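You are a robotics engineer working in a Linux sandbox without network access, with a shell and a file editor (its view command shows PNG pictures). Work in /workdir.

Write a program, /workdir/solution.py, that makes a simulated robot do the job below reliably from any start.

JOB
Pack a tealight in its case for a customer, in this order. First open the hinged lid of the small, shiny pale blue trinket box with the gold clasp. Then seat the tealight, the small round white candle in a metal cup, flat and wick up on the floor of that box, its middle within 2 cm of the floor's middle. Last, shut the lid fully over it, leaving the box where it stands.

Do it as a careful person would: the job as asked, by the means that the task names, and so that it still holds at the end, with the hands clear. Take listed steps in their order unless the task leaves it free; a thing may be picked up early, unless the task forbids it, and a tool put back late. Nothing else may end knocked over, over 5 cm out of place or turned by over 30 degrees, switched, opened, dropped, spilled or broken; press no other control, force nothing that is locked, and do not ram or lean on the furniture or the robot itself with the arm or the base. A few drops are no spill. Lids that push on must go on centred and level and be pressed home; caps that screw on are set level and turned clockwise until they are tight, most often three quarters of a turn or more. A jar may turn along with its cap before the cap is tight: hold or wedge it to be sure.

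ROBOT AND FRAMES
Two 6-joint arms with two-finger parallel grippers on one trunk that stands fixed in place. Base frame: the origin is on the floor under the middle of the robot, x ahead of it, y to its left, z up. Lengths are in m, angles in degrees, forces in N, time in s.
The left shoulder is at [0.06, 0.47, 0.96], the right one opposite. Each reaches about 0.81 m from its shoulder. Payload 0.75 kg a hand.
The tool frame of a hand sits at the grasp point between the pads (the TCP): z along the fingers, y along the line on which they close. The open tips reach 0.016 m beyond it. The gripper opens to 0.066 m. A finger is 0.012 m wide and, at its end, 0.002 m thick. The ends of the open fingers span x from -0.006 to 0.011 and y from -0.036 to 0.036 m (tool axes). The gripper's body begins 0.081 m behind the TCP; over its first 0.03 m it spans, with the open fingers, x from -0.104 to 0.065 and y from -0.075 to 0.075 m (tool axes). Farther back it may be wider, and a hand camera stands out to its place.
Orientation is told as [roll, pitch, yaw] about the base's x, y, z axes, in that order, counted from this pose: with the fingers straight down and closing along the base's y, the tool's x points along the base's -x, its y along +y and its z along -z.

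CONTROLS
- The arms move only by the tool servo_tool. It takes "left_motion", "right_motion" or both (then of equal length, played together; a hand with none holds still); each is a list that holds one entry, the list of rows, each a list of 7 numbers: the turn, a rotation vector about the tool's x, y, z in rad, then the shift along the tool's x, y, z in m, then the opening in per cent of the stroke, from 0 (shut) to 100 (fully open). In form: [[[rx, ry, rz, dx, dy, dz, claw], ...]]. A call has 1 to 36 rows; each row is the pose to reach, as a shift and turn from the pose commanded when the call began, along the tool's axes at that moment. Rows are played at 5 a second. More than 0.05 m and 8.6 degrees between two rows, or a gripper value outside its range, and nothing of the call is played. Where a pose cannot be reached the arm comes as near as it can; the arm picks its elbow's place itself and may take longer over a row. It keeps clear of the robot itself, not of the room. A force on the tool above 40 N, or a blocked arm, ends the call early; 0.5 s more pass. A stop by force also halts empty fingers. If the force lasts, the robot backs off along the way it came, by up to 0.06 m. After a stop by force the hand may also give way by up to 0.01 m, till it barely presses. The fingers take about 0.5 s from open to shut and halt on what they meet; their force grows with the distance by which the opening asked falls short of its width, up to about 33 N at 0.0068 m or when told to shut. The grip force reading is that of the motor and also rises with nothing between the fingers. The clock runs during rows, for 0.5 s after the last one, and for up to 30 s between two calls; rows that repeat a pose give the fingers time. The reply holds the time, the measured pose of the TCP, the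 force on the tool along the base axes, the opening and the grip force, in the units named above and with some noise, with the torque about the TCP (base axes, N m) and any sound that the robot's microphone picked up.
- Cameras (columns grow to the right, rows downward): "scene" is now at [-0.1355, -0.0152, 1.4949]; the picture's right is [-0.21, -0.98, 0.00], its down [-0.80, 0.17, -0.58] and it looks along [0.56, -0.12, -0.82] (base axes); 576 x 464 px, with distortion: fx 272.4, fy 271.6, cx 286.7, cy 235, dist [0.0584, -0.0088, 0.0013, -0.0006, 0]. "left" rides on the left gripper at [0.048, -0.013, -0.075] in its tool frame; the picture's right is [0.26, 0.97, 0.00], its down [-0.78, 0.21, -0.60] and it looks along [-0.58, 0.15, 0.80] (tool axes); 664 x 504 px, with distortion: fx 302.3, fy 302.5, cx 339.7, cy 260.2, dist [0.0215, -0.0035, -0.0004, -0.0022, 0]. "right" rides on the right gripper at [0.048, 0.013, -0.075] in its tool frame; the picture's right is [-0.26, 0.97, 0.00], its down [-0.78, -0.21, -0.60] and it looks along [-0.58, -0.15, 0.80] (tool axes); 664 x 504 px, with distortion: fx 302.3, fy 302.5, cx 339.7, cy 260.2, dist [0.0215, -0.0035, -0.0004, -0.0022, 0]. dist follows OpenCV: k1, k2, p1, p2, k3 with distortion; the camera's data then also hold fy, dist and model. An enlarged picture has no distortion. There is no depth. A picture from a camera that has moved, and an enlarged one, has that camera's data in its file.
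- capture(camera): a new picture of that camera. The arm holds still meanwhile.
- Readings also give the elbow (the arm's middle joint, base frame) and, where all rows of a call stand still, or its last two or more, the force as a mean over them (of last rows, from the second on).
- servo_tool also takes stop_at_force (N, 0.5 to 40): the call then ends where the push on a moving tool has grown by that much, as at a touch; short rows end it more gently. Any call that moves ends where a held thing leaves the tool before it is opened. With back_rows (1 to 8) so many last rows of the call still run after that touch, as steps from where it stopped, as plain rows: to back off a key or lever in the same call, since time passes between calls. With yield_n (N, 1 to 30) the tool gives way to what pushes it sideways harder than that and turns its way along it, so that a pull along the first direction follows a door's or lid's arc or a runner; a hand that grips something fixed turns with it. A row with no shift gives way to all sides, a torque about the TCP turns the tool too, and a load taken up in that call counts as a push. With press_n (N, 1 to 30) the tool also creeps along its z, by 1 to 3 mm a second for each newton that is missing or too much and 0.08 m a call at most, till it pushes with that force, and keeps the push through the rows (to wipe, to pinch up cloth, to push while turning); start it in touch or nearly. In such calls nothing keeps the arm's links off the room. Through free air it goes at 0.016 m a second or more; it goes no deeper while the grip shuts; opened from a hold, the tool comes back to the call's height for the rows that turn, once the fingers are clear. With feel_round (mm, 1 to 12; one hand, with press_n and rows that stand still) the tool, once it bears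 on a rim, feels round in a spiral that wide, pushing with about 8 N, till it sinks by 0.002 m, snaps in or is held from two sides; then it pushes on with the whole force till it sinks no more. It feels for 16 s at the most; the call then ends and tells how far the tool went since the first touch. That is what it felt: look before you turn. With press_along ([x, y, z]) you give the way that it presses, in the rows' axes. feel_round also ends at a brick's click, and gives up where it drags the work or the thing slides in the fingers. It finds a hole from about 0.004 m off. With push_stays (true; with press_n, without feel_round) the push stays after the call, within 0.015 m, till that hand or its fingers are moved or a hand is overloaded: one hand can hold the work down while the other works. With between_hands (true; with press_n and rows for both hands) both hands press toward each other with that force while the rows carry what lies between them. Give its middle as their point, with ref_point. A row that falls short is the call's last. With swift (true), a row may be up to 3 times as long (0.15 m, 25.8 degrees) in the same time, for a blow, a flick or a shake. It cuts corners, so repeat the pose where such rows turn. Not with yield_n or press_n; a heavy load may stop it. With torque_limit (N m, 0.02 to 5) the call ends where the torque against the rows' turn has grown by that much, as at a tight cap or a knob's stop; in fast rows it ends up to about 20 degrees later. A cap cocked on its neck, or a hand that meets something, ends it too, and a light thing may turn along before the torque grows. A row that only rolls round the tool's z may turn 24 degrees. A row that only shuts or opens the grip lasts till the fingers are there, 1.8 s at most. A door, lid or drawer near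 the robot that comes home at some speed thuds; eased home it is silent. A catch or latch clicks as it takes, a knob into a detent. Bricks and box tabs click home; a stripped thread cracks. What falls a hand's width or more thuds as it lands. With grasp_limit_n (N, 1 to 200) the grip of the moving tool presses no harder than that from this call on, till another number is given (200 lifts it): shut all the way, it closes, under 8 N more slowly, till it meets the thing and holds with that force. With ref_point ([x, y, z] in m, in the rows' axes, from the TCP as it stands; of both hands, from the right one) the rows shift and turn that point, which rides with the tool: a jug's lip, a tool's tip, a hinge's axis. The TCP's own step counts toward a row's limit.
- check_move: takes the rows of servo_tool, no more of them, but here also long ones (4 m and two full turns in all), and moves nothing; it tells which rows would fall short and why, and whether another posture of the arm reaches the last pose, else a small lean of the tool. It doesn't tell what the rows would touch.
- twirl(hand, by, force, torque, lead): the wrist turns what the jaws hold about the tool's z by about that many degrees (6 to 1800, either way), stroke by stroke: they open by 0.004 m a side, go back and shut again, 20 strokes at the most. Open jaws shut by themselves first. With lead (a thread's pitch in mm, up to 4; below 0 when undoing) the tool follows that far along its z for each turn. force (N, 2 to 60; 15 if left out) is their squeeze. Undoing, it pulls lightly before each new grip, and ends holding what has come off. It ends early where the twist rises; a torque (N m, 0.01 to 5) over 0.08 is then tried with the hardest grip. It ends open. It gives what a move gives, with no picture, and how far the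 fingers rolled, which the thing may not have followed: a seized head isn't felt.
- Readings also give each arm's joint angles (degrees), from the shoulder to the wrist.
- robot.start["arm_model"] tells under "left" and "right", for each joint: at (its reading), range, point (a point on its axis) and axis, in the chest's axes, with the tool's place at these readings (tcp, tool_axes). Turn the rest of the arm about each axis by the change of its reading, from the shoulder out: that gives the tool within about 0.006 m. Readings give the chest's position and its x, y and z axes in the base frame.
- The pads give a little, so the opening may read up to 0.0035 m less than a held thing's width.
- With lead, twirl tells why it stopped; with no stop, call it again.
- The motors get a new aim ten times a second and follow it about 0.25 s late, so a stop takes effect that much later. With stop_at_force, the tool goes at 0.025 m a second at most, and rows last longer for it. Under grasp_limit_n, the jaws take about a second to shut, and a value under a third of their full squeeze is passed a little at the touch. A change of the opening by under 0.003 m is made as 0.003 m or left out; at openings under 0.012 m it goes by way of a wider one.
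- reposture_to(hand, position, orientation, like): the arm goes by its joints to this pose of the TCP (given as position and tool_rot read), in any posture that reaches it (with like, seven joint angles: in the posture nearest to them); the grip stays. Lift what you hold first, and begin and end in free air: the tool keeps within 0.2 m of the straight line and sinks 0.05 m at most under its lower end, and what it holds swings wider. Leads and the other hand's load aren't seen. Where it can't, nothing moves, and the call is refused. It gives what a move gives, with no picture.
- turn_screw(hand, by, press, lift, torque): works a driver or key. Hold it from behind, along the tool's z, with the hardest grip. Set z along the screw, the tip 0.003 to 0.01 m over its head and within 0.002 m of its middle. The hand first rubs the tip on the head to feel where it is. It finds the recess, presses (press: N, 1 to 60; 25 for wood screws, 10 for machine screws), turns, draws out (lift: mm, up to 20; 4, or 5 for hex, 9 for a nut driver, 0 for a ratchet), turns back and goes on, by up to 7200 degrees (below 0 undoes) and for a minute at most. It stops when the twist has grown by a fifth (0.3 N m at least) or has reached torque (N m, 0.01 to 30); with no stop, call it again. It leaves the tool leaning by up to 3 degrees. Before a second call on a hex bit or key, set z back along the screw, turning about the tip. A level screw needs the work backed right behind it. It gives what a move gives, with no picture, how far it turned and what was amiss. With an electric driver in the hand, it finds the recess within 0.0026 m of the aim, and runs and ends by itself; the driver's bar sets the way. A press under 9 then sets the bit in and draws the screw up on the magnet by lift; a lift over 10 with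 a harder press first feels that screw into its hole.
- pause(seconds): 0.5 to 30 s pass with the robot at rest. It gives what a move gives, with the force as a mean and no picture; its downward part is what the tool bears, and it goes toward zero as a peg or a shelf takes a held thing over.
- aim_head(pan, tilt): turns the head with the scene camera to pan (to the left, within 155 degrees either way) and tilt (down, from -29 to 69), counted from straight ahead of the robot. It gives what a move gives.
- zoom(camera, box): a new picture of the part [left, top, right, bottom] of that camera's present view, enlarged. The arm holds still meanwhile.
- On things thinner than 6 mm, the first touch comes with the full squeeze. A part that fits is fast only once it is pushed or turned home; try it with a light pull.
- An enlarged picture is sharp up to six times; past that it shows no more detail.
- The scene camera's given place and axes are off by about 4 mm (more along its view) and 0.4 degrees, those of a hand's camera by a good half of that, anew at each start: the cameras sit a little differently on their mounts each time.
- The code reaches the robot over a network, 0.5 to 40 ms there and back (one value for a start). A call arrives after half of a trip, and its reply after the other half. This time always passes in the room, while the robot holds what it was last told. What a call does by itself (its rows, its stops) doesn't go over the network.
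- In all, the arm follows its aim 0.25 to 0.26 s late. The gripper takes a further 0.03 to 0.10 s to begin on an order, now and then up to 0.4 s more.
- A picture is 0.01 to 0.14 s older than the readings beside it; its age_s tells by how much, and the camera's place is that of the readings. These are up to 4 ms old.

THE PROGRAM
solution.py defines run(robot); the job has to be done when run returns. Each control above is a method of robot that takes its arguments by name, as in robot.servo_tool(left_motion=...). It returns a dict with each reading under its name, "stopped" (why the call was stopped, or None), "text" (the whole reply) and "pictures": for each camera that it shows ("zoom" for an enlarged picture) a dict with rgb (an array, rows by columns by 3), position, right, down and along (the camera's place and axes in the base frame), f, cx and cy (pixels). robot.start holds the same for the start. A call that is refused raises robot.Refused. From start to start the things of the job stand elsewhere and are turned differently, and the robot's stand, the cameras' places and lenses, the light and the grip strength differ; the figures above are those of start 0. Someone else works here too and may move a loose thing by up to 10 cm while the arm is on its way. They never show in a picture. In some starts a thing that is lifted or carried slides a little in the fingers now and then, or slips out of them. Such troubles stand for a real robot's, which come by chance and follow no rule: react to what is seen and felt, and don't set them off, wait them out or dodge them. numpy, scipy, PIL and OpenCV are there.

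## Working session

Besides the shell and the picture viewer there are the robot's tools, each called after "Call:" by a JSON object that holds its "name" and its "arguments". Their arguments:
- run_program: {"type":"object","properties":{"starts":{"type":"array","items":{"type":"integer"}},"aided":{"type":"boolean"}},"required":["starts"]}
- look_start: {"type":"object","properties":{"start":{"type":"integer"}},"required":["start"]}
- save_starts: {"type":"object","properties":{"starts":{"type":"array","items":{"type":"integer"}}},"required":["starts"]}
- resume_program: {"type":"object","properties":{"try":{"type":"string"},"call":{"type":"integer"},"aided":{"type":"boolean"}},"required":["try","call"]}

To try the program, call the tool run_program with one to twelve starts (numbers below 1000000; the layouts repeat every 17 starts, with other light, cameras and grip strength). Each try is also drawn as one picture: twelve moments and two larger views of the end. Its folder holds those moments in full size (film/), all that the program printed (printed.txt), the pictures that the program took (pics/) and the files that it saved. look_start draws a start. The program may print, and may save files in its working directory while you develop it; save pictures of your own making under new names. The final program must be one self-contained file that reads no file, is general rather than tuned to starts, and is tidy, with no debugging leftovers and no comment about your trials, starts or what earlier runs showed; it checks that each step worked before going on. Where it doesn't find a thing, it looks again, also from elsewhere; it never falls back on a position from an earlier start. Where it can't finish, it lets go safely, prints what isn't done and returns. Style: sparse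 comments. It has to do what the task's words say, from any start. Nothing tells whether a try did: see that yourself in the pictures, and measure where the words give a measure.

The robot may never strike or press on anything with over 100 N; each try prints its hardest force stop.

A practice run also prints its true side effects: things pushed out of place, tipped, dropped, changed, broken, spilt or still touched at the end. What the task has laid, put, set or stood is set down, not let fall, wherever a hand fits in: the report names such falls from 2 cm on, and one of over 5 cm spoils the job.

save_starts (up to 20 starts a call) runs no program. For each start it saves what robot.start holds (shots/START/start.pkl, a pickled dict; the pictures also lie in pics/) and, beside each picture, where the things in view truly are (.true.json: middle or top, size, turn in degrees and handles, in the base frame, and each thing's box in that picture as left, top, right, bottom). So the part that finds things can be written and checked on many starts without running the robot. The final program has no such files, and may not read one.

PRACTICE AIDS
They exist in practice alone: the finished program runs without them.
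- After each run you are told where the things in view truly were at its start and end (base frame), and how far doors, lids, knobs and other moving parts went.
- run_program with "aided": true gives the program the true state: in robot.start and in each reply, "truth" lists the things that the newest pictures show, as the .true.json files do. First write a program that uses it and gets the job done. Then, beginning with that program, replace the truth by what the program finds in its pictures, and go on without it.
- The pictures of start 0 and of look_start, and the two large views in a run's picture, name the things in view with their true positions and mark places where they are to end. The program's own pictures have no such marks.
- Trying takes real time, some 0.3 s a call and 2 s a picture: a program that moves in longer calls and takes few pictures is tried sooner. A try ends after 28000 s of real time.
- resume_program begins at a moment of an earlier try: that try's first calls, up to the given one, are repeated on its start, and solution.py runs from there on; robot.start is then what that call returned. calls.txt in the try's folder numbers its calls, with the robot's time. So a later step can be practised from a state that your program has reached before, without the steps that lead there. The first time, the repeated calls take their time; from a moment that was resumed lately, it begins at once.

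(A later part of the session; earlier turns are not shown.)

View /tmp/m.png

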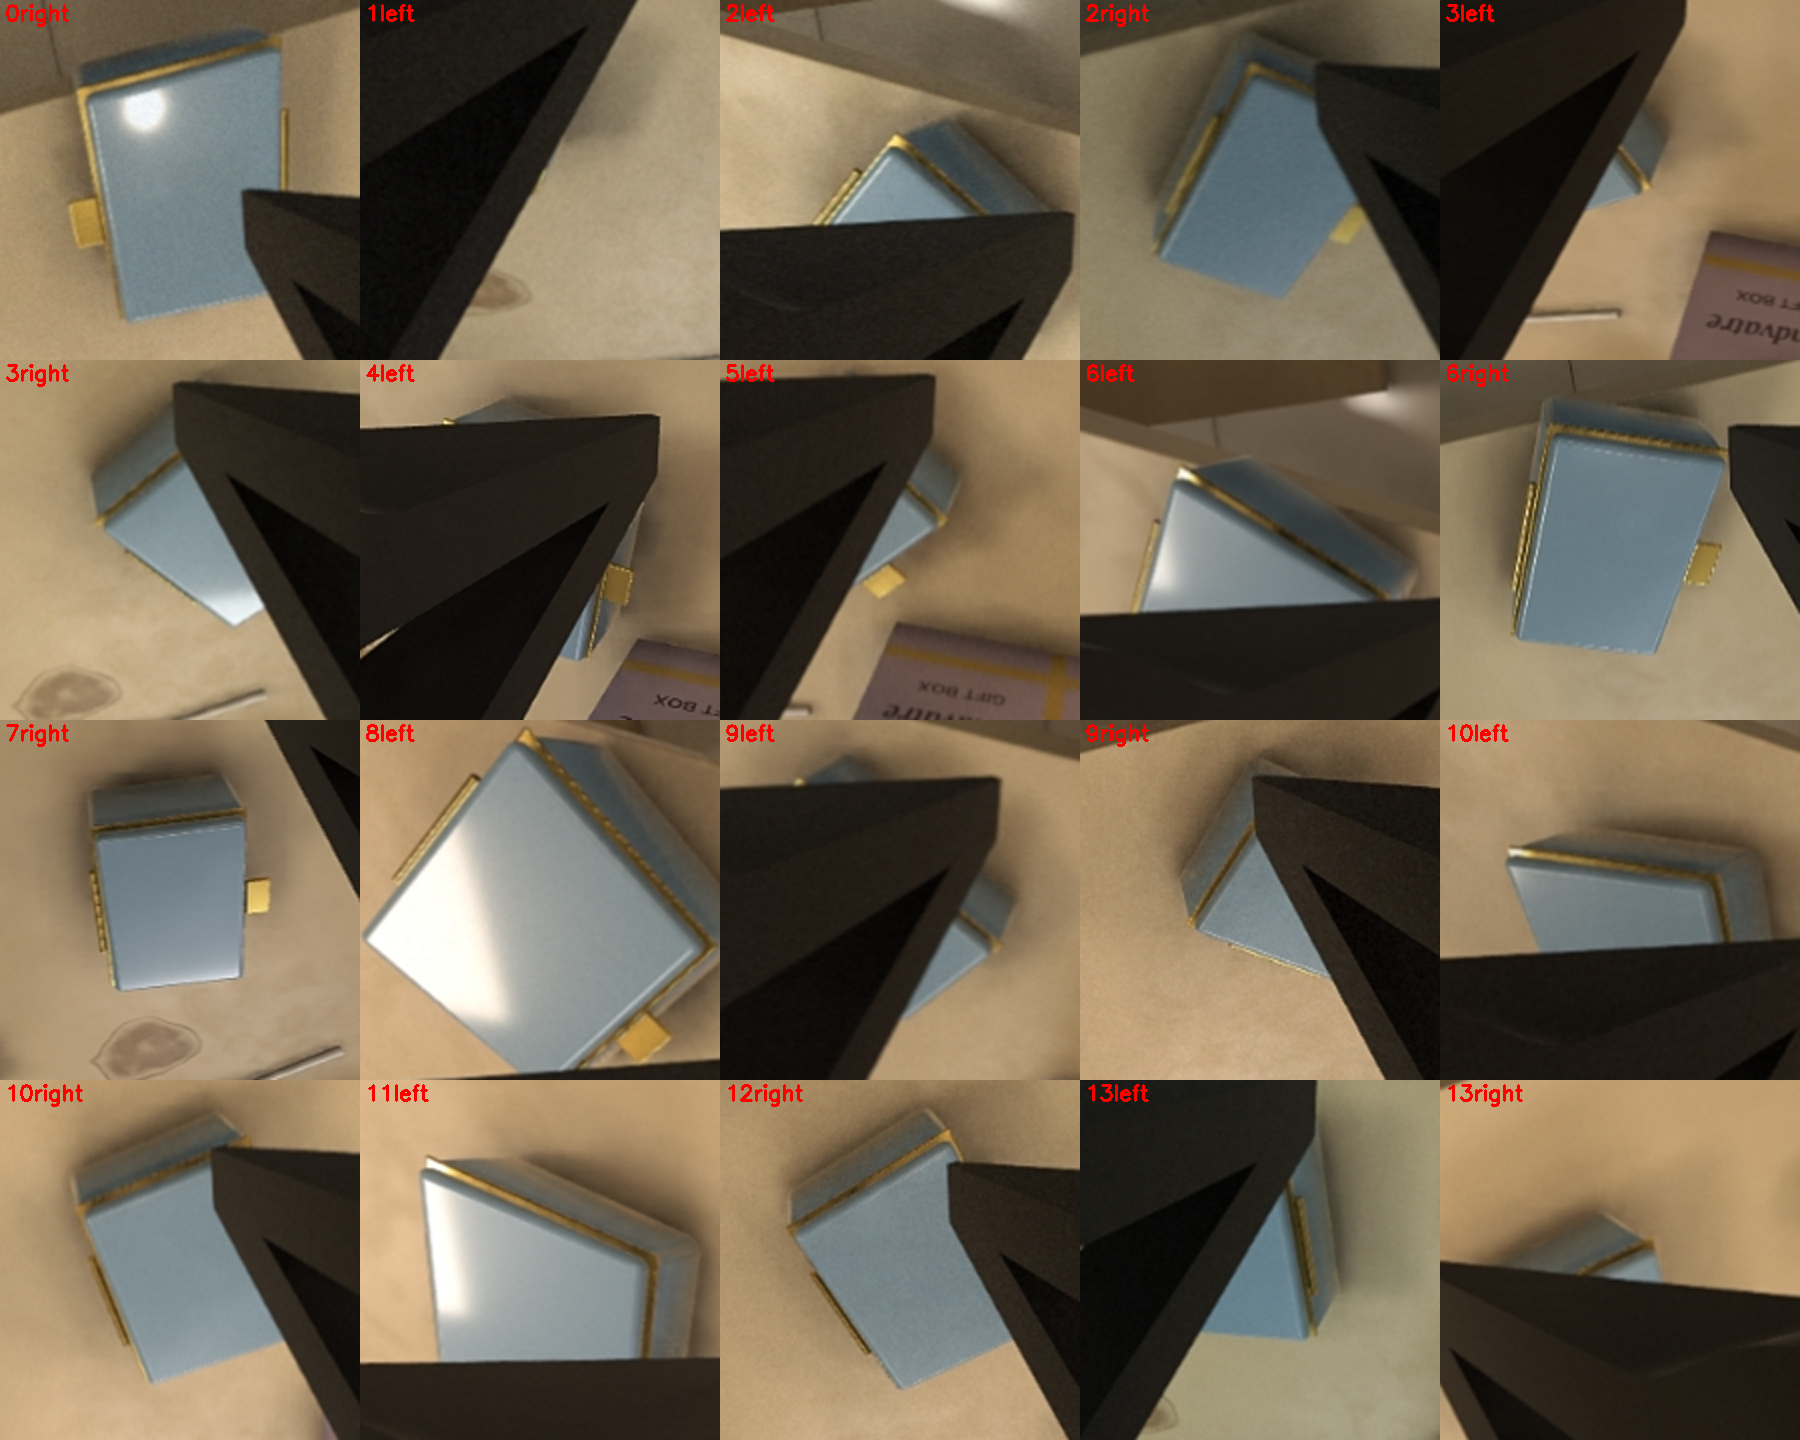

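```bash
mkdir -p /workdir/dev; cd /workdir; cat > dev/base.py <<'E'
import numpy as np, cv2, pickle, time
from scipy.spatial.transform import Rotation as Rot
R0 = np.diag([-1., 1., -1.])
def rpy2R(r): return Rot.from_euler('xyz', r, degrees=True).as_matrix() @ R0
def R2rpy(R): return Rot.from_matrix(R @ R0).as_euler('xyz', degrees=True)
def tool_R(yaw, tilt, roll=0):
    return Rot.from_euler('ZYX', [yaw, -tilt, roll], degrees=True).as_matrix() @ R0
class Bot:
    def __init__(s, robot):
        s.r = robot; s.last = robot.start; s.log = []
        s.claw = {h: min(100, s.last[h+'_finger_gap']/.066*100) for h in ('left','right')}
    def call(s, name, tag='', **k):
        out = getattr(s.r, name)(**k)
        if 'left_position' in out: s.last = out
        s.log.append((name, tag, k, out))
        return out
    def pose(s, h): return np.array(s.last[h+'_position']), rpy2R(s.last[h+'_tool_rot'])
    def path(s, h, poses, claw=None, step=.03, turn=7, hold=0, **kw):
        p0, Q0 = s.pose(h)
        if claw is not None: s.claw[h] = claw
        rows = []; p, Q = p0, Q0
        for p1, Q1 in poses:
            rv = Rot.from_matrix(Q.T @ Q1).as_rotvec()
            n = max(1, int(np.ceil(max(np.linalg.norm(p1-p)/step, np.degrees(np.linalg.norm(rv))/turn))))
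            for i in range(1, n+1):
                Qi = Q @ Rot.from_rotvec(rv*i/n).as_matrix(); pi = p+(p1-p)*i/n
                rows.append([*Rot.from_matrix(Q0.T @ Qi).as_rotvec(), *(Q0.T @ (pi-p0)), s.claw[h]])
            p, Q = p1, Q1
        rows += [rows[-1]]*hold
        assert len(rows) <= 36, len(rows)
        return s.call('servo_tool', **{h+'_motion': [[list(map(float, r)) for r in rows]]}, **kw)
    def go(s, h, p, R, n=1, **kw):
        for i in range(n):
            o = s.path(h, [(np.array(p, float), R)], **kw)
            q, Q = s.pose(h)
            print('go', h, np.round(p,4), 'err mm', np.round((q-p)*1e3,1), 'deg', np.round(np.degrees(Rot.from_matrix(Q@R.T).as_rotvec()),1), o['stopped'], 'F', o[h+'_force'], 'gap', o[h+'_finger_gap'], 't', o['time_s'])
        return o
    def save(s): pickle.dump(s.log, open('log.pkl','wb'))
E
cat dev/base.py > solution.py; cat >> solution.py <<'E'
def run(robot):
    import os
    print(os.getcwd(), os.path.exists('/workdir/dev/base.py'))
    b = Bot(robot)
    try:
        T = {t['name']: t for t in robot.start['truth']} if isinstance(robot.start['truth'], list) else robot.start['truth']
        print(T)
        o = b.call('aim_head', pan=0, tilt=45); print(o['text'], list(o['pictures']))
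        o = b.go('left', [.33,.15,1.15], tool_R(0,0)); print(o['text'], list(o['pictures']), list(o))
        b.call('capture', camera='scene')
        o=b.call('zoom', camera='scene', box=[120,60,300,240]); print(o['text'], list(o), {k:(v if k!='rgb' else v.shape) for k,v in o['pictures']['zoom'].items()})
        b.go('left', [.33,.15,1.15], tool_R(-90,0), claw=0)
        b.call('zoom', camera='scene', box=[120,60,300,240])
        b.go('left', [.33,.0,1.15], tool_R(-90,40), claw=60)
        b.call('capture', camera='scene')
        b.call('zoom', camera='scene', box=[150,60,330,240])
        c = np.array(T['blue trinket box']['centre'])
        for yaw,tilt,z in [(-53,30,1.05),(-97,30,1.05),(-97,45,1.02),(-70,20,1.02)]:
            R = tool_R(yaw,tilt)
            b.go('left', [c[0]-.01,c[1]+.04,z], R, n=2, claw=100)
            b.call('capture', camera='left')
        b.call('zoom', camera='left', box=[200,60,500,290])
    finally:
        b.save()
E
```

```text
(no output)
```

Call:
{"name": "run_program", "arguments": {"starts": [11], "aided": true}}

```text
start 11: the program ran to its end; ended at 17 s after 22 calls; force stops 0; side effects: none; picture: runs/002_start11/film.png
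truly, at the start (base frame, m): blue trinket box lid middle [0.384, 0.009, 0.971], turned to -0.0 degrees (shut 0.0, open 105.0); tealight middle [0.332, 0.195, 0.928], turned -13.0 degrees; blue trinket box middle [0.384, 0.009, 0.942], turned 173.0 degrees; purple gift box lid middle [0.599, 0.202, 1.036], turned to 0.1 degrees (shut 0.0, open 115.0); gift box middle [0.605, 0.202, 0.977], turned -90.0 degrees; sponge middle [0.57, -0.3, 0.936]; water jug middle [0.65, -0.56, 1.005], turned 110.0 degrees; spray bottle trigger middle [0.693, -0.33, 1.145], turned to -0.0 degrees (shut 0.0, open 20.0); orange-handled panda mug middle [0.617, 0.377, 0.96], turned -90.0 degrees
truly, at the end (base frame, m): blue trinket box lid middle [0.384, 0.009, 0.971], turned to -0.0 degrees (shut 0.0, open 105.0); tealight middle [0.332, 0.195, 0.928], turned -13.0 degrees; blue trinket box middle [0.384, 0.009, 0.942], turned 173.0 degrees; purple gift box lid middle [0.599, 0.202, 1.036], turned to 0.1 degrees (shut 0.0, open 115.0); gift box middle [0.605, 0.202, 0.977], turned -90.0 degrees; china spoon middle [0.68, 0.012, 0.924], turned -70.0 degrees; sponge middle [0.57, -0.3, 0.936]; water jug middle [0.65, -0.56, 1.005], turned 110.0 degrees; spray bottle trigger middle [0.693, -0.33, 1.145], turned to -0.0 degrees (shut 0.0, open 20.0); orange-handled panda mug middle [0.617, 0.377, 0.96], turned -90.0 degrees; wooden mug lid middle [0.82, 0.082, 1.015], turned -82.0 degrees
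truly, parts that move: blue trinket box lid turns from 0 (shut) to 105 (open) degrees: -0 at the start, -0 to -0 on the way, -0 at the end; purple gift box lid turns from 0 (shut) to 115 (open) degrees: 0.1 at the start, 0.1 to 0.1 on the way, 0.1 at the end; spray bottle trigger turns from 0 (shut) to 20 (open) degrees: -0 at the start, -0 to -0 on the way, -0 at the end
osition: [0.3004, -0.4705, 1.1582]
right_tool_rot: [-0.1, 0.5, -0.2]
right_force: [-0.7, -0.1, -1.2]
right_moment: [-0.01, -0.28, -0.06]
right_finger_gap: 0.0659
right_finger_force: 0.1
right_joint angles: [0.0, -19.2, 0.0, 90.8, -0.1, 108.9, 0.1]
right_elbow: [0.0169, -0.4701, 1.263]
left joints allow a turn about the tool's z of: [220.0, -120.0]
chest position: [-0.0, 0.0001, 0.9602]
chest axes: [[1.0, 0.0, 0.0], [0.0, 1.0, 0.0], [0.0, 0.0, 1.0]]
head pan, tilt: [0.1, 45.1] [] ['stopped', 'text', 'time_s', 'left_position', 'left_tool_rot', 'left_force', 'left_moment', 'left_finger_gap', 'left_finger_force', 'left_joint angles', 'left_elbow', 'right_position', 'right_tool_rot', 'right_force', 'right_moment', 'right_finger_gap', 'right_finger_force', 'right_joint angles', 'right_elbow', "left joints allow a turn about the tool's z of", 'chest position', 'chest axes', 'head pan, tilt', 'truth', 'pictures']
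2.60 times; it has an f, cx and cy of its own ['stopped', 'text', '2.60 times; it has an f, cx and cy of its own', 'truth', 'pictures'] {'position': array([-1.2480e-01,  1.0000e-04,  1.5081e+00]), 'right': array([ 9.e-04, -1.e+00,  0.e+00]), 'down': array([-7.080e-01, -6.000e-04, -7.062e-01]), 'along': array([ 7.062e-01,  6.000e-04, -7.080e-01]), 'f': 723.9, 'cx': 483.0, 'cy': 447.7, 'age_s': 0.016, 'rgb': (461, 576, 3)}
go left [0.33 0.15 1.15] err mm [0.2 0.  1.3] deg [ 0.  -0.2  0.8] None F [-13.2, 15.4, -15.7] gap 0.0 t 5.6
go left [0.33 0.   1.15] err mm [ 1.   2.3 -1.3] deg [ 0.6  0.2 -0.3] None F [4.3, -4.4, 8.8] gap 0.04 t 7.4
go left [0.374 0.049 1.05 ] err mm [-0.7 -7.3 -9.9] deg [ 0.5  0.7 -0.7] None F [10.8, -13.1, 5.9] gap 0.0659 t 9.2
go left [0.374 0.049 1.05 ] err mm [-0.5 -2.6 -6.3] deg [0.3 0.4 0.1] None F [11.7, -16.2, 3.6] gap 0.0659 t 9.9
go left [0.374 0.049 1.05 ] err mm [-1.9  6.2 14.2] deg [-1.2 -1.2  0.8] None F [-14.2, 12.3, -8.6] gap 0.0659 t 11.9
go left [0.374 0.049 1.05 ] err mm [ 1.   1.4 -0.1] deg [ 0.1 -0.  -0. ] None F [-14.2, 14.8, -7.8] gap 0.0659 t 12.7
go left [0.374 0.049 1.02 ] err mm [  0.1  -3.9 -14. ] deg [ 1.4  1.2 -0.8] None F [16.3, -12.7, 1.1] gap 0.0659 t 13.8
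go left [0.374 0.049 1.02 ] err mm [-0.5 -0.3 -0.4] deg [-0.1  0.2 -0.1] None F [14.7, -13.3, 1.3] gap 0.0659 t 14.6
go left [0.374 0.049 1.02 ] err mm [-0.4  4.  14.9] deg [-1.4 -1.3  0.5] None F [-10.5, 14.3, -7.6] gap 0.0659 t 16.4
go left [0.374 0.049 1.02 ] err mm [ 1.7  0.3 -0.5] deg [ 0.1 -0.1  0.3] None F [-11.7, 16.1, -6.7] gap 0.0659 t 17.1
```

```bash
cd /workdir/runs/002_start11; ls -R . | head -60; head -c 2500 printed.txt | tail -c 1200; head -1 printed.txt; cat calls.txt | cut -c1-150; grep ^go printed.txt | head -1
cat > /workdir/dev/mont.py <<'E'
import sys,cv2,numpy as np
# usage: mont.py out cols width files...
out,cols,w=sys.argv[1],int(sys.argv[2]),int(sys.argv[3]); ims=[]
h=int(w*.78)
for f in sys.argv[4:]:
    im=cv2.imread(f); s=min(w/im.shape[1],h/im.shape[0]); im=cv2.resize(im,None,fx=s,fy=s,interpolation=cv2.INTER_AREA if s<1 else cv2.INTER_CUBIC)
    t=np.zeros((h,w,3),np.uint8); t[:im.shape[0],:im.shape[1]]=im[:h,:w]
    cv2.putText(t,f.split('/')[-1][:-4],(4,16),0,.5,(0,255,255),1); ims.append(t)
while len(ims)%cols: ims.append(ims[0]*0)
cv2.imwrite(out,np.vstack([np.hstack(ims[k:k+cols]) for k in range(0,len(ims),cols)]))
E
python3 /workdir/dev/mont.py /tmp/m.png 3 600 $(ls pics/*.png | tail -10)
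```

```text
.:
calls.txt
film
film.png
log.pkl
pics
printed.txt
solution.py

./film:
00_0s.png
01_0s.png
02_2s.png
03_2s.png
04_2s.png
05_7s.png
06_7s.png
07_13s.png
08_13s.png
09_13s.png
10_17s.png
11_17s.png

./pics:
000_left.json
000_left.png
000_right.json
000_right.png
000_scene.json
000_scene.png
003_scene.json
003_scene.png
004_zoom.json
004_zoom.png
006_zoom.json
006_zoom.png
008_scene.json
008_scene.png
009_zoom.json
009_zoom.png
012_left.json
012_left.png
016_left.json
016_left.png
019_left.json
019_left.png
022_left.json
022_left.png
023_zoom.json
023_zoom.png
op_z': [0.9, 1.11], 'handles': [[0.622, -0.484, 1.034]]}, 'spray bottle trigger': {'name': 'spray bottle trigger', 'centre': [0.693, -0.33, 1.145], 'handles': [[0.686, -0.33, 1.14]], 'moves': 'turns', 'axis': [0.0, -1.0, 0.0], 'pivot': [0.698, -0.33, 1.168], 'now': -0.0, 'shut_open': [0.0, 20.0]}, 'orange-handled panda mug': {'name': 'orange-handled panda mug', 'centre': [0.617, 0.377, 0.96], 'size': [0.12, 0.093, 0.08], 'yaw': -90.0, 'tilt': 0, 'foot_top_z': [0.92, 1.0]}}
time_s: 1.2
left_position: [0.2944, 0.197, 1.1677]
left_tool_rot: [0.4, 0.4, -0.1]
left_force: [1.5, -3.2, 3.9]
left_moment: [0.16, 0.0, 0.06]
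left_finger_gap: 0.0659
left_finger_force: 0.0
left_joint angles: [49.3, 4.8, 0.0, 63.0, 0.1, 112.9, 49.2]
left_elbow: [0.115, 0.406, 1.254]
right_position: [0.3004, -0.4705, 1.1581]
right_tool_rot: [-0.1, 0.4, -0.2]
right_force: [-1.0, 0.7, -1.8]
right_moment: [-0.01, -0.32, -0.01]
right_finger_gap: 0.0659
right_finger_force: 0.1
right_joint angles: [0.0, -19.2, 0.0, 90.8, -0.1, 108.9, 0.1]
right_elbow: [0.0169, -0.4701, 1.263]
chest position: [-0.0, 0.0001, 0.9602]
chest axes: [[1.0, 0.0, 0.0], [0.0, 1.0, 0.0], [0.0, 0.0, 1.0]]
head pan, tilt: [0.1, 45.1] []
go left [0.3/workdir/runs/002_start11 True
1 1.2 s aim_head
2 2.3 s servo_tool
3 2.4 s capture
4 2.4 s zoom
5 5.6 s servo_tool
6 5.6 s zoom
7 7.4 s servo_tool
8 7.4 s capture
9 7.4 s zoom
10 9.2 s servo_tool
11 9.9 s servo_tool
12 10.0 s capture
13 11.9 s servo_tool
14 12.7 s servo_tool
15 12.7 s capture
16 13.8 s servo_tool
17 14.6 s servo_tool
18 14.6 s capture
19 16.4 s servo_tool
20 17.1 s servo_tool
21 17.1 s capture
22 17.2 s zoom
go left [0.33 0.15 1.15] err mm [-0.7  2.1  1.9] deg [-0.3 -0.2 -0.1] None F [-13.2, 16.2, -16.3] gap 0.0659 t 2.3
```

View /tmp/m.png

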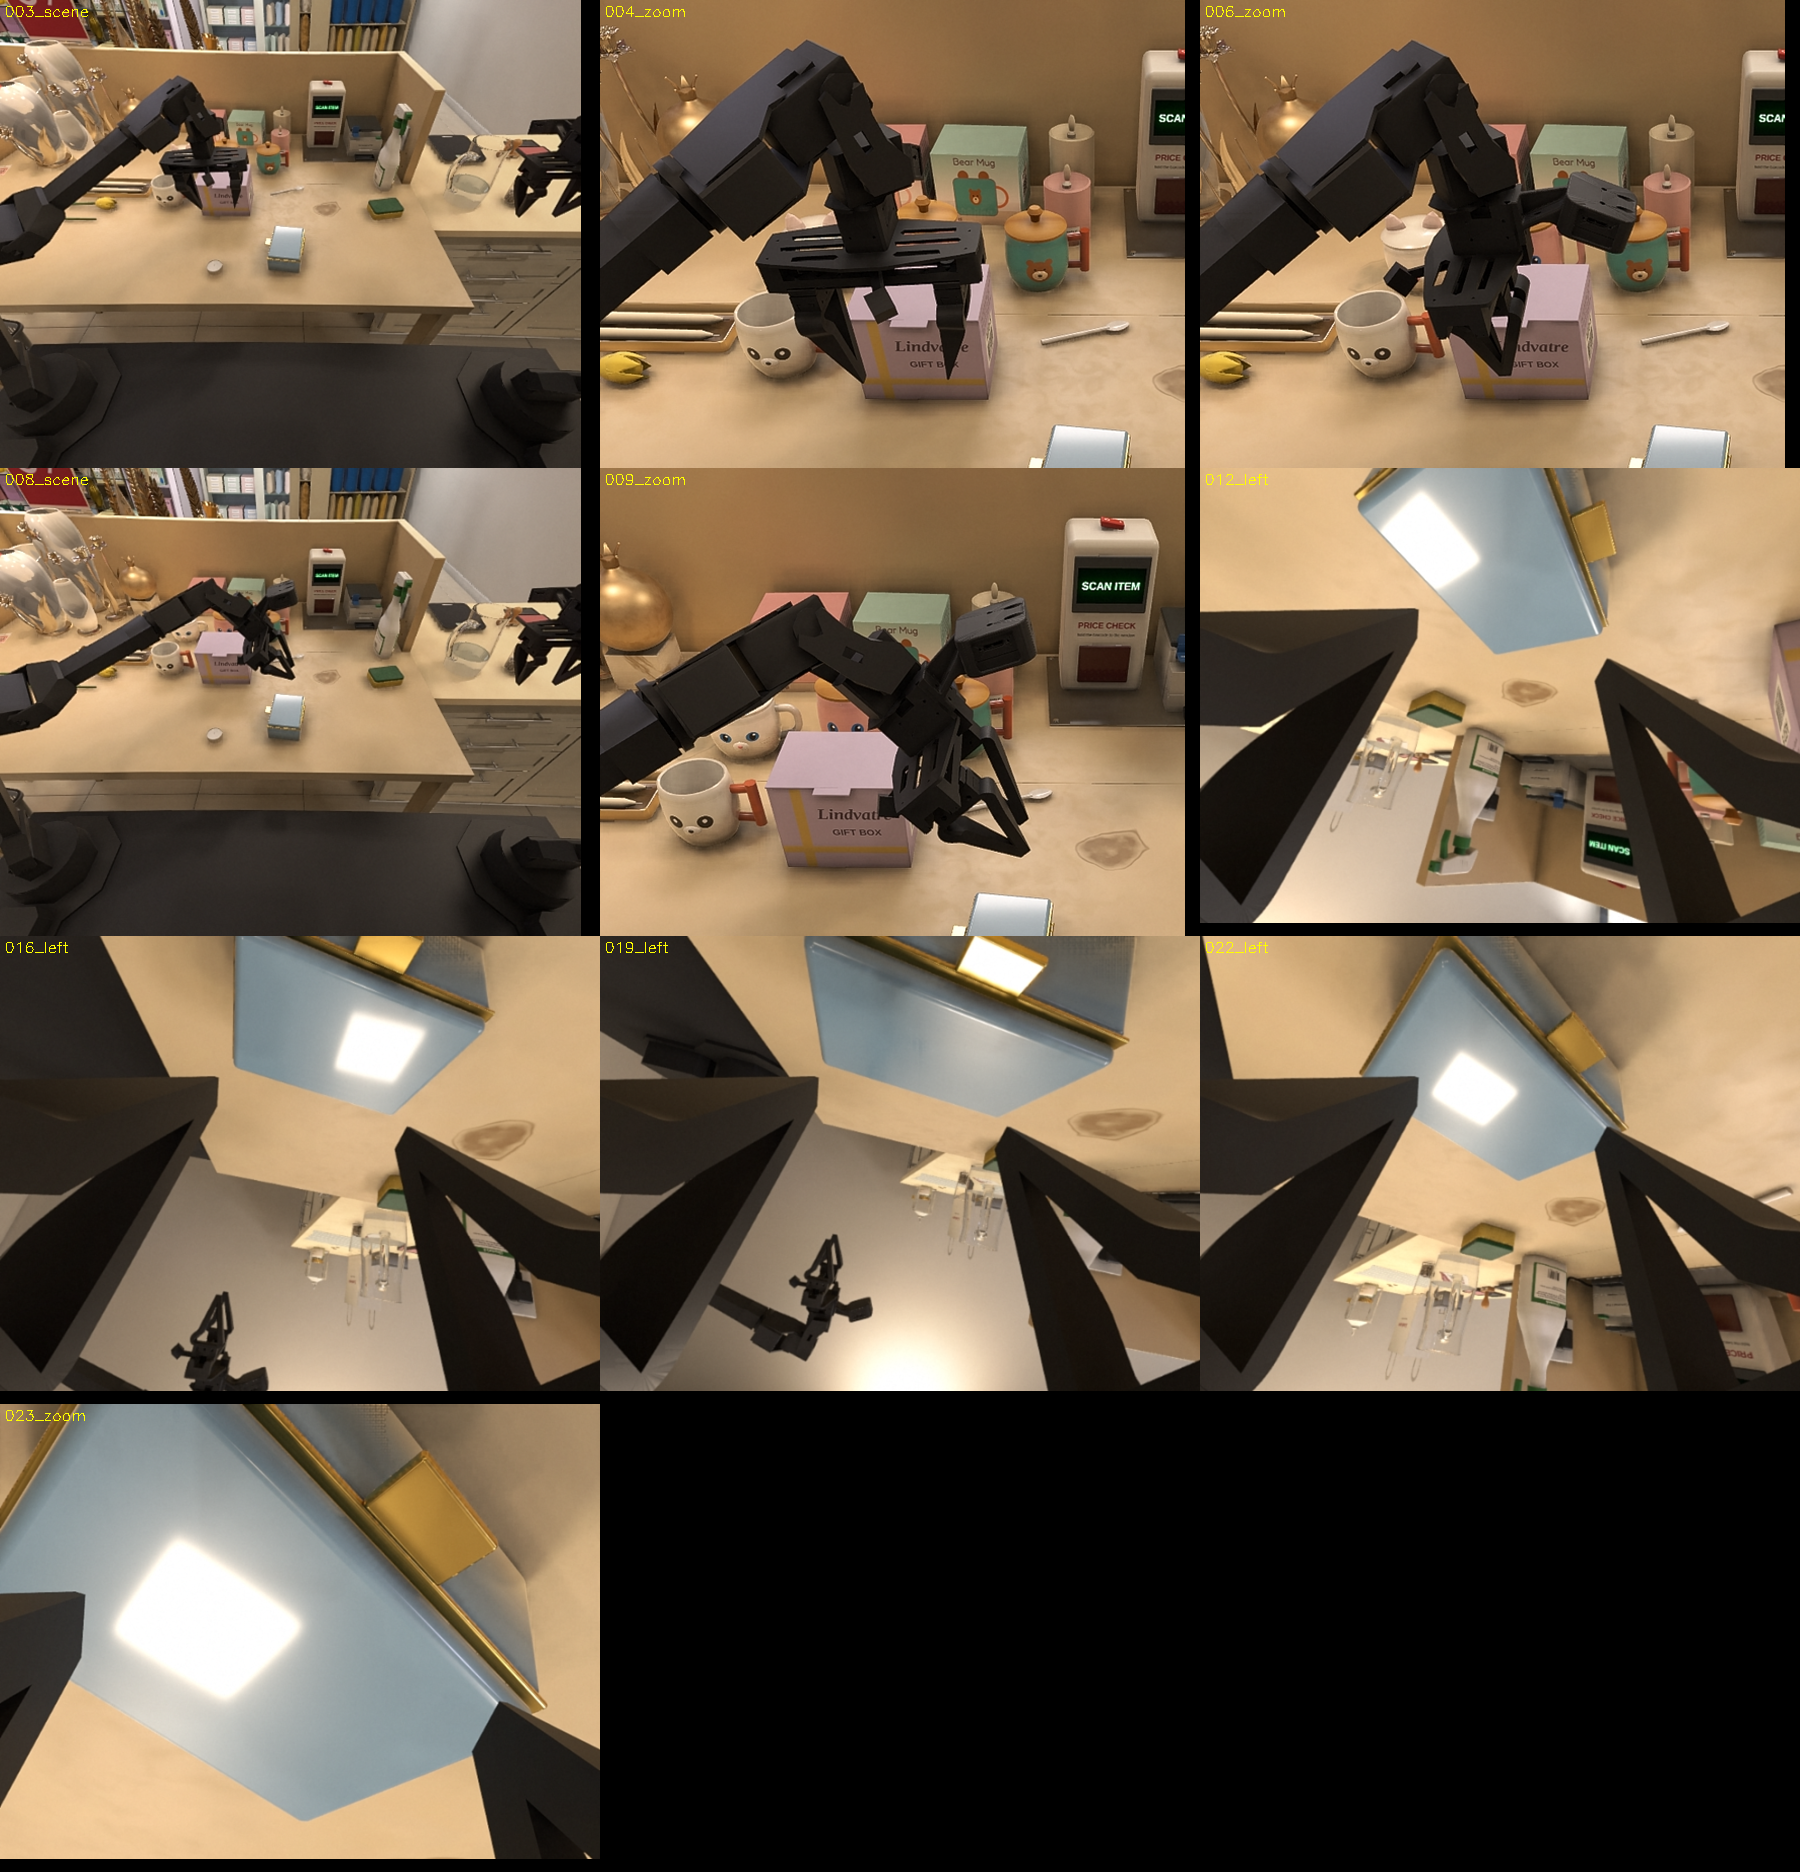

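```bash
cd /workdir; cat >> dev/base.py <<'E'
L1,L2,L3=.3059,.3,.1997
SH={'left':np.array([.06,.47,.96]),'right':np.array([.06,-.47,.96])}
def Rz(a): c,s=np.cos(a),np.sin(a); return np.array([[c,-s,0],[s,c,0],[0,0,1.]])
def Ry(a): c,s=np.cos(a),np.sin(a); return np.array([[c,0,s],[0,1.,0],[-s,0,c]])
def fk(h,a):
    B=Rz(a[0]); F=B@Ry(a[1]+a[2]); R=F@Rz(a[3])@Ry(a[4])@Rz(a[5])
    return SH[h]+L1*(B@Ry(a[1]))[:,2]+L2*F[:,2]+L3*R[:,2],R
def ik(h,p,R):
    w=p-L3*R[:,2]-SH[h]; d=np.linalg.norm(w)
    if d>L1+L2: return None
    a0=np.arctan2(w[1],w[0]); a2=np.arccos((d*d-L1*L1-L2*L2)/(2*L1*L2))
    a1=np.arccos(w[2]/d)-np.arctan2(L2*np.sin(a2),L1+L2*np.cos(a2))
    M=(Rz(a0)@Ry(a1+a2)).T@R
    return np.array([a0,a1,a2,np.arctan2(M[1,2],M[0,2]),np.arccos(M[2,2]),np.arctan2(M[2,1],-M[2,0])])
class Bot2(Bot):
    cmd={}
    def repo(s,h,p,R):
        o=s.call('reposture_to',hand=h,position=list(map(float,p)),orientation=list(map(float,R2rpy(R))))
        s.cmd[h]=(np.array(p,float),R); s.rep(h,o,'repo'); return o
    def rep(s,h,o,tag=''):
        p,R=s.cmd[h]; q,Q=s.pose(h); a=ik(h,p,R); m=ik(h,q,Q)
        s.log[-1]=s.log[-1]+((p,R),)
        print(tag,h,'cmdq',np.round(np.degrees(a),1),'dq',np.round(np.degrees(m-a),2),'dp',np.round((q-p)*1e3,1),'F',o[h+'_force'],o[h+'_moment'],o['stopped'],o['time_s'])
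    def mv(s,h,poses,claw=None,step=.03,turn=7,hold=0,**kw):
        p0,Q0=s.cmd[h]
        if claw is not None: s.claw[h]=claw
        rows=[];p,Q=p0,Q0
        for p1,Q1 in poses:
            p1=np.array(p1,float)
            rv=Rot.from_matrix(Q.T@Q1).as_rotvec()
            n=max(1,int(np.ceil(max(np.linalg.norm(p1-p)/step,np.degrees(np.linalg.norm(rv))/turn))))
            for i in range(1,n+1):
                Qi=Q@Rot.from_rotvec(rv*i/n).as_matrix(); pi=p+(p1-p)*i/n
                rows.append([*Rot.from_matrix(Q0.T@Qi).as_rotvec(),*(Q0.T@(pi-p0)),s.claw[h]])
            p,Q=p1,Q1
        rows+=[rows[-1]]*hold
        o=s.call('servo_tool',**{h+'_motion':[[list(map(float,r)) for r in rows]]},**kw)
        s.cmd[h]=(p,Q); s.rep(h,o); return o
E
cat dev/base.py > solution.py; cat >> solution.py <<'E'
def run(robot):
    np.set_printoptions(suppress=True,linewidth=200)
    b = Bot2(robot)
    try:
        T = {t['name']: t for t in robot.start['truth']}
        c = np.array(T['blue trinket box']['centre'])
        h='left'
        o=b.repo(h,[.33,.12,1.12],tool_R(-60,20)); print(o['text'])
        a=ik(h,*b.cmd[h])
        b.mv(h,[b.cmd[h]],hold=3)
        for j in range(6):
            for d in [3,3.3,3,2.7,2,1,0,-3,0]:
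                e=a.copy(); e[j]+=np.radians(d); print(j,d,end=' ')
                b.mv(h,[fk(h,e)])
    finally:
        b.save()
E
```

```text
(no output)
```

Call:
{"name": "run_program", "arguments": {"starts": [11]}}

```text
start 11: the program crashed; ended at 0 s after 0 calls; force stops 0; side effects: none; picture: runs/003_start11/film.png
truly, at the start (base frame, m): blue trinket box lid middle [0.384, 0.009, 0.971], turned to -0.0 degrees (shut 0.0, open 105.0); tealight middle [0.332, 0.195, 0.928], turned -13.0 degrees; blue trinket box middle [0.384, 0.009, 0.942], turned 173.0 degrees; purple gift box lid middle [0.599, 0.202, 1.036], turned to 0.1 degrees (shut 0.0, open 115.0); gift box middle [0.605, 0.202, 0.977], turned -90.0 degrees; sponge middle [0.57, -0.3, 0.936]; water jug middle [0.65, -0.56, 1.005], turned 110.0 degrees; spray bottle trigger middle [0.693, -0.33, 1.145], turned to -0.0 degrees (shut 0.0, open 20.0); orange-handled panda mug middle [0.617, 0.377, 0.96], turned -90.0 degrees
truly, at the end (base frame, m): blue trinket box lid middle [0.384, 0.009, 0.971], turned to -0.0 degrees (shut 0.0, open 105.0); tealight middle [0.332, 0.195, 0.928], turned -13.0 degrees; blue trinket box middle [0.384, 0.009, 0.942], turned 173.0 degrees; purple gift box lid middle [0.599, 0.202, 1.036], turned to 0.1 degrees (shut 0.0, open 115.0); gift box middle [0.605, 0.202, 0.977], turned -90.0 degrees; sponge middle [0.57, -0.3, 0.936]; water jug middle [0.65, -0.56, 1.005], turned 110.0 degrees; spray bottle trigger middle [0.693, -0.33, 1.145], turned to -0.0 degrees (shut 0.0, open 20.0); orange-handled panda mug middle [0.617, 0.377, 0.96], turned -90.0 degrees
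truly, parts that move: blue trinket box lid turns from 0 (shut) to 105 (open) degrees: -0 at the start, -0 to -0 on the way, -0 at the end; purple gift box lid turns from 0 (shut) to 115 (open) degrees: 0.1 at the start, 0.1 to 0.1 on the way, 0.1 at the end; spray bottle trigger turns from 0 (shut) to 20 (open) degrees: -0 at the start, -0 to -0 on the way, -0 at the end
Traceback (most recent call last):
  File "solution.py", line 81, in run
    T = {t['name']: t for t in robot.start['truth']}
                               ~~~~~~~~~~~^^^^^^^^^
KeyError: 'truth'
```

Call:
{"name": "run_program", "arguments": {"starts": [11], "aided": true}}

```text
start 11: the program ran to its end; ended at 43 s after 56 calls; force stops 0; side effects: none; picture: runs/004_start11/film.png
truly, at the start (base frame, m): blue trinket box lid middle [0.384, 0.009, 0.971], turned to -0.0 degrees (shut 0.0, open 105.0); tealight middle [0.332, 0.195, 0.928], turned -13.0 degrees; blue trinket box middle [0.384, 0.009, 0.942], turned 173.0 degrees; purple gift box lid middle [0.599, 0.202, 1.036], turned to 0.1 degrees (shut 0.0, open 115.0); gift box middle [0.605, 0.202, 0.977], turned -90.0 degrees; sponge middle [0.57, -0.3, 0.936]; water jug middle [0.65, -0.56, 1.005], turned 110.0 degrees; spray bottle trigger middle [0.693, -0.33, 1.145], turned to -0.0 degrees (shut 0.0, open 20.0); orange-handled panda mug middle [0.617, 0.377, 0.96], turned -90.0 degrees
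truly, at the end (base frame, m): blue trinket box lid middle [0.384, 0.009, 0.971], turned to -0.0 degrees (shut 0.0, open 105.0); tealight middle [0.332, 0.195, 0.928], turned -13.0 degrees; blue trinket box middle [0.384, 0.009, 0.942], turned 173.0 degrees; purple gift box lid middle [0.599, 0.202, 1.036], turned to 0.1 degrees (shut 0.0, open 115.0); gift box middle [0.605, 0.202, 0.977], turned -90.0 degrees; sponge middle [0.57, -0.3, 0.936]; water jug middle [0.65, -0.56, 1.005], turned 110.0 degrees; china spoon middle [0.68, 0.012, 0.924], turned -70.0 degrees; spray bottle trigger middle [0.693, -0.33, 1.145], turned to -0.0 degrees (shut 0.0, open 20.0); orange-handled panda mug middle [0.617, 0.377, 0.96], turned -90.0 degrees
truly, parts that move: blue trinket box lid turns from 0 (shut) to 105 (open) degrees: -0 at the start, -0 to -0 on the way, -0 at the end; purple gift box lid turns from 0 (shut) to 115 (open) degrees: 0.1 at the start, 0.1 to 0.1 on the way, 0.1 at the end; spray bottle trigger turns from 0 (shut) to 20 (open) degrees: -0 at the start, -0 to -0 on the way, -0 at the end
-4.5] [0.05, -0.06, 0.03] None 32.0
4 2.7  left cmdq [-51.   15.   65.   -3.1  83.    9. ] dq [-0.04  0.54  0.53  0.09 -0.04 -0.01] dp [ 0.2 -0.2 -7.3] F [5.8, -6.9, 8.5] [0.38, 0.33, -0.03] None 32.7
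4 2  left cmdq [-51.   15.   65.   -3.1  82.3   9. ] dq [-0.01  0.54  0.53  0.    0.17  0.04] dp [-0.3  0.3 -7.6] F [2.6, -3.3, 4.8] [0.36, 0.31, -0.01] None 33.5
4 1  left cmdq [-51.   15.   65.   -3.1  81.3   9. ] dq [-0.01  0.53  0.57 -0.03  0.34  0.05] dp [-0.8  0.8 -8. ] F [0.9, -0.4, 1.9] [0.4, 0.23, 0.02] None 34.2
4 0  left cmdq [-51.   15.   65.   -3.1  80.3   9. ] dq [-0.04  0.61  0.42  0.11  0.27 -0.01] dp [-0.1  0.2 -7.7] F [1.2, -0.1, 2.0] [0.33, 0.4, -0.08] None 34.9
4 -3  left cmdq [-51.   15.   65.   -3.1  77.3   9. ] dq [-0.12  0.6   0.48  0.08  0.29 -0.08] dp [-0.8 -0.1 -8.2] F [-1.5, 1.2, 1.1] [0.42, 0.18, 0.03] None 35.7
4 0  left cmdq [-51.   15.   65.   -3.1  80.3   9. ] dq [-0.09  0.54  0.56  0.01 -0.49 -0.03] dp [ 0.6 -1.7 -7.1] F [-3.3, 4.8, -3.0] [-0.38, -0.24, -0.04] None 36.4
5 3  left cmdq [-51.   15.   65.   -3.1  80.3  12. ] dq [-0.06  0.55  0.69  0.04 -0.45 -0.45] dp [ 0.6 -1.2 -8.1] F [1.8, -2.1, 2.6] [-0.05, 0.05, 0.03] None 37.1
5 3.3  left cmdq [-51.   15.   65.   -3.1  80.3  12.3] dq [-0.07  0.62  0.58  0.07 -0.32 -0.48] dp [ 0.6 -1.2 -8.1] F [-3.2, 3.8, -4.5] [-0.33, -0.29, 0.07] None 37.9
5 3  left cmdq [-51.   15.   65.   -3.1  80.3  12. ] dq [-0.07  0.62  0.56  0.07 -0.3  -0.18] dp [ 0.6 -1.2 -8. ] F [-4.5, 3.2, -4.9] [-0.32, -0.27, 0.05] None 38.6
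5 2.7  left cmdq [-51.   15.   65.   -3.1  80.3  11.7] dq [-0.07  0.62  0.56  0.07 -0.3   0.12] dp [ 0.6 -1.2 -8. ] F [-3.1, 4.5, -3.6] [-0.36, -0.24, 0.02] None 39.4
5 2  left cmdq [-51.   15.   65.   -3.1  80.3  11. ] dq [-0.09  0.62  0.56  0.11 -0.3   0.42] dp [ 0.6 -1.2 -8. ] F [0.7, 0.3, 0.7] [-0.07, -0.02, -0.09] None 40.1
5 1  left cmdq [-51.   15.   65.   -3.1  80.3  10. ] dq [-0.02  0.63  0.54 -0.   -0.16  0.65] dp [ 0.5 -0.8 -8.1] F [-3.9, 3.0, -3.9] [-0.24, -0.36, -0.03] None 40.9
5 0  left cmdq [-51.   15.   65.   -3.1  80.3   9. ] dq [ 0.02  0.61  0.57 -0.07 -0.05  0.47] dp [ 0.2 -0.4 -8.2] F [-4.1, 2.8, -5.7] [-0.23, -0.3, 0.01] None 41.8
5 -3  left cmdq [-51.   15.   65.   -3.1  80.3   6. ] dq [-0.02  0.55  0.64  0.17 -0.13  0.37] dp [ 0.6  0.  -8.2] F [1.1, -1.7, 3.7] [0.36, 0.19, 0.01] None 42.5
5 0  left cmdq [-51.   15.   65.   -3.1  80.3   9. ] dq [-0.02  0.58  0.6   0.2  -0.1  -0.37] dp [ 0.7  0.  -8.2] F [-3.2, 4.8, -4.4] [-0.22, -0.01, 0.01] None 43.2
```

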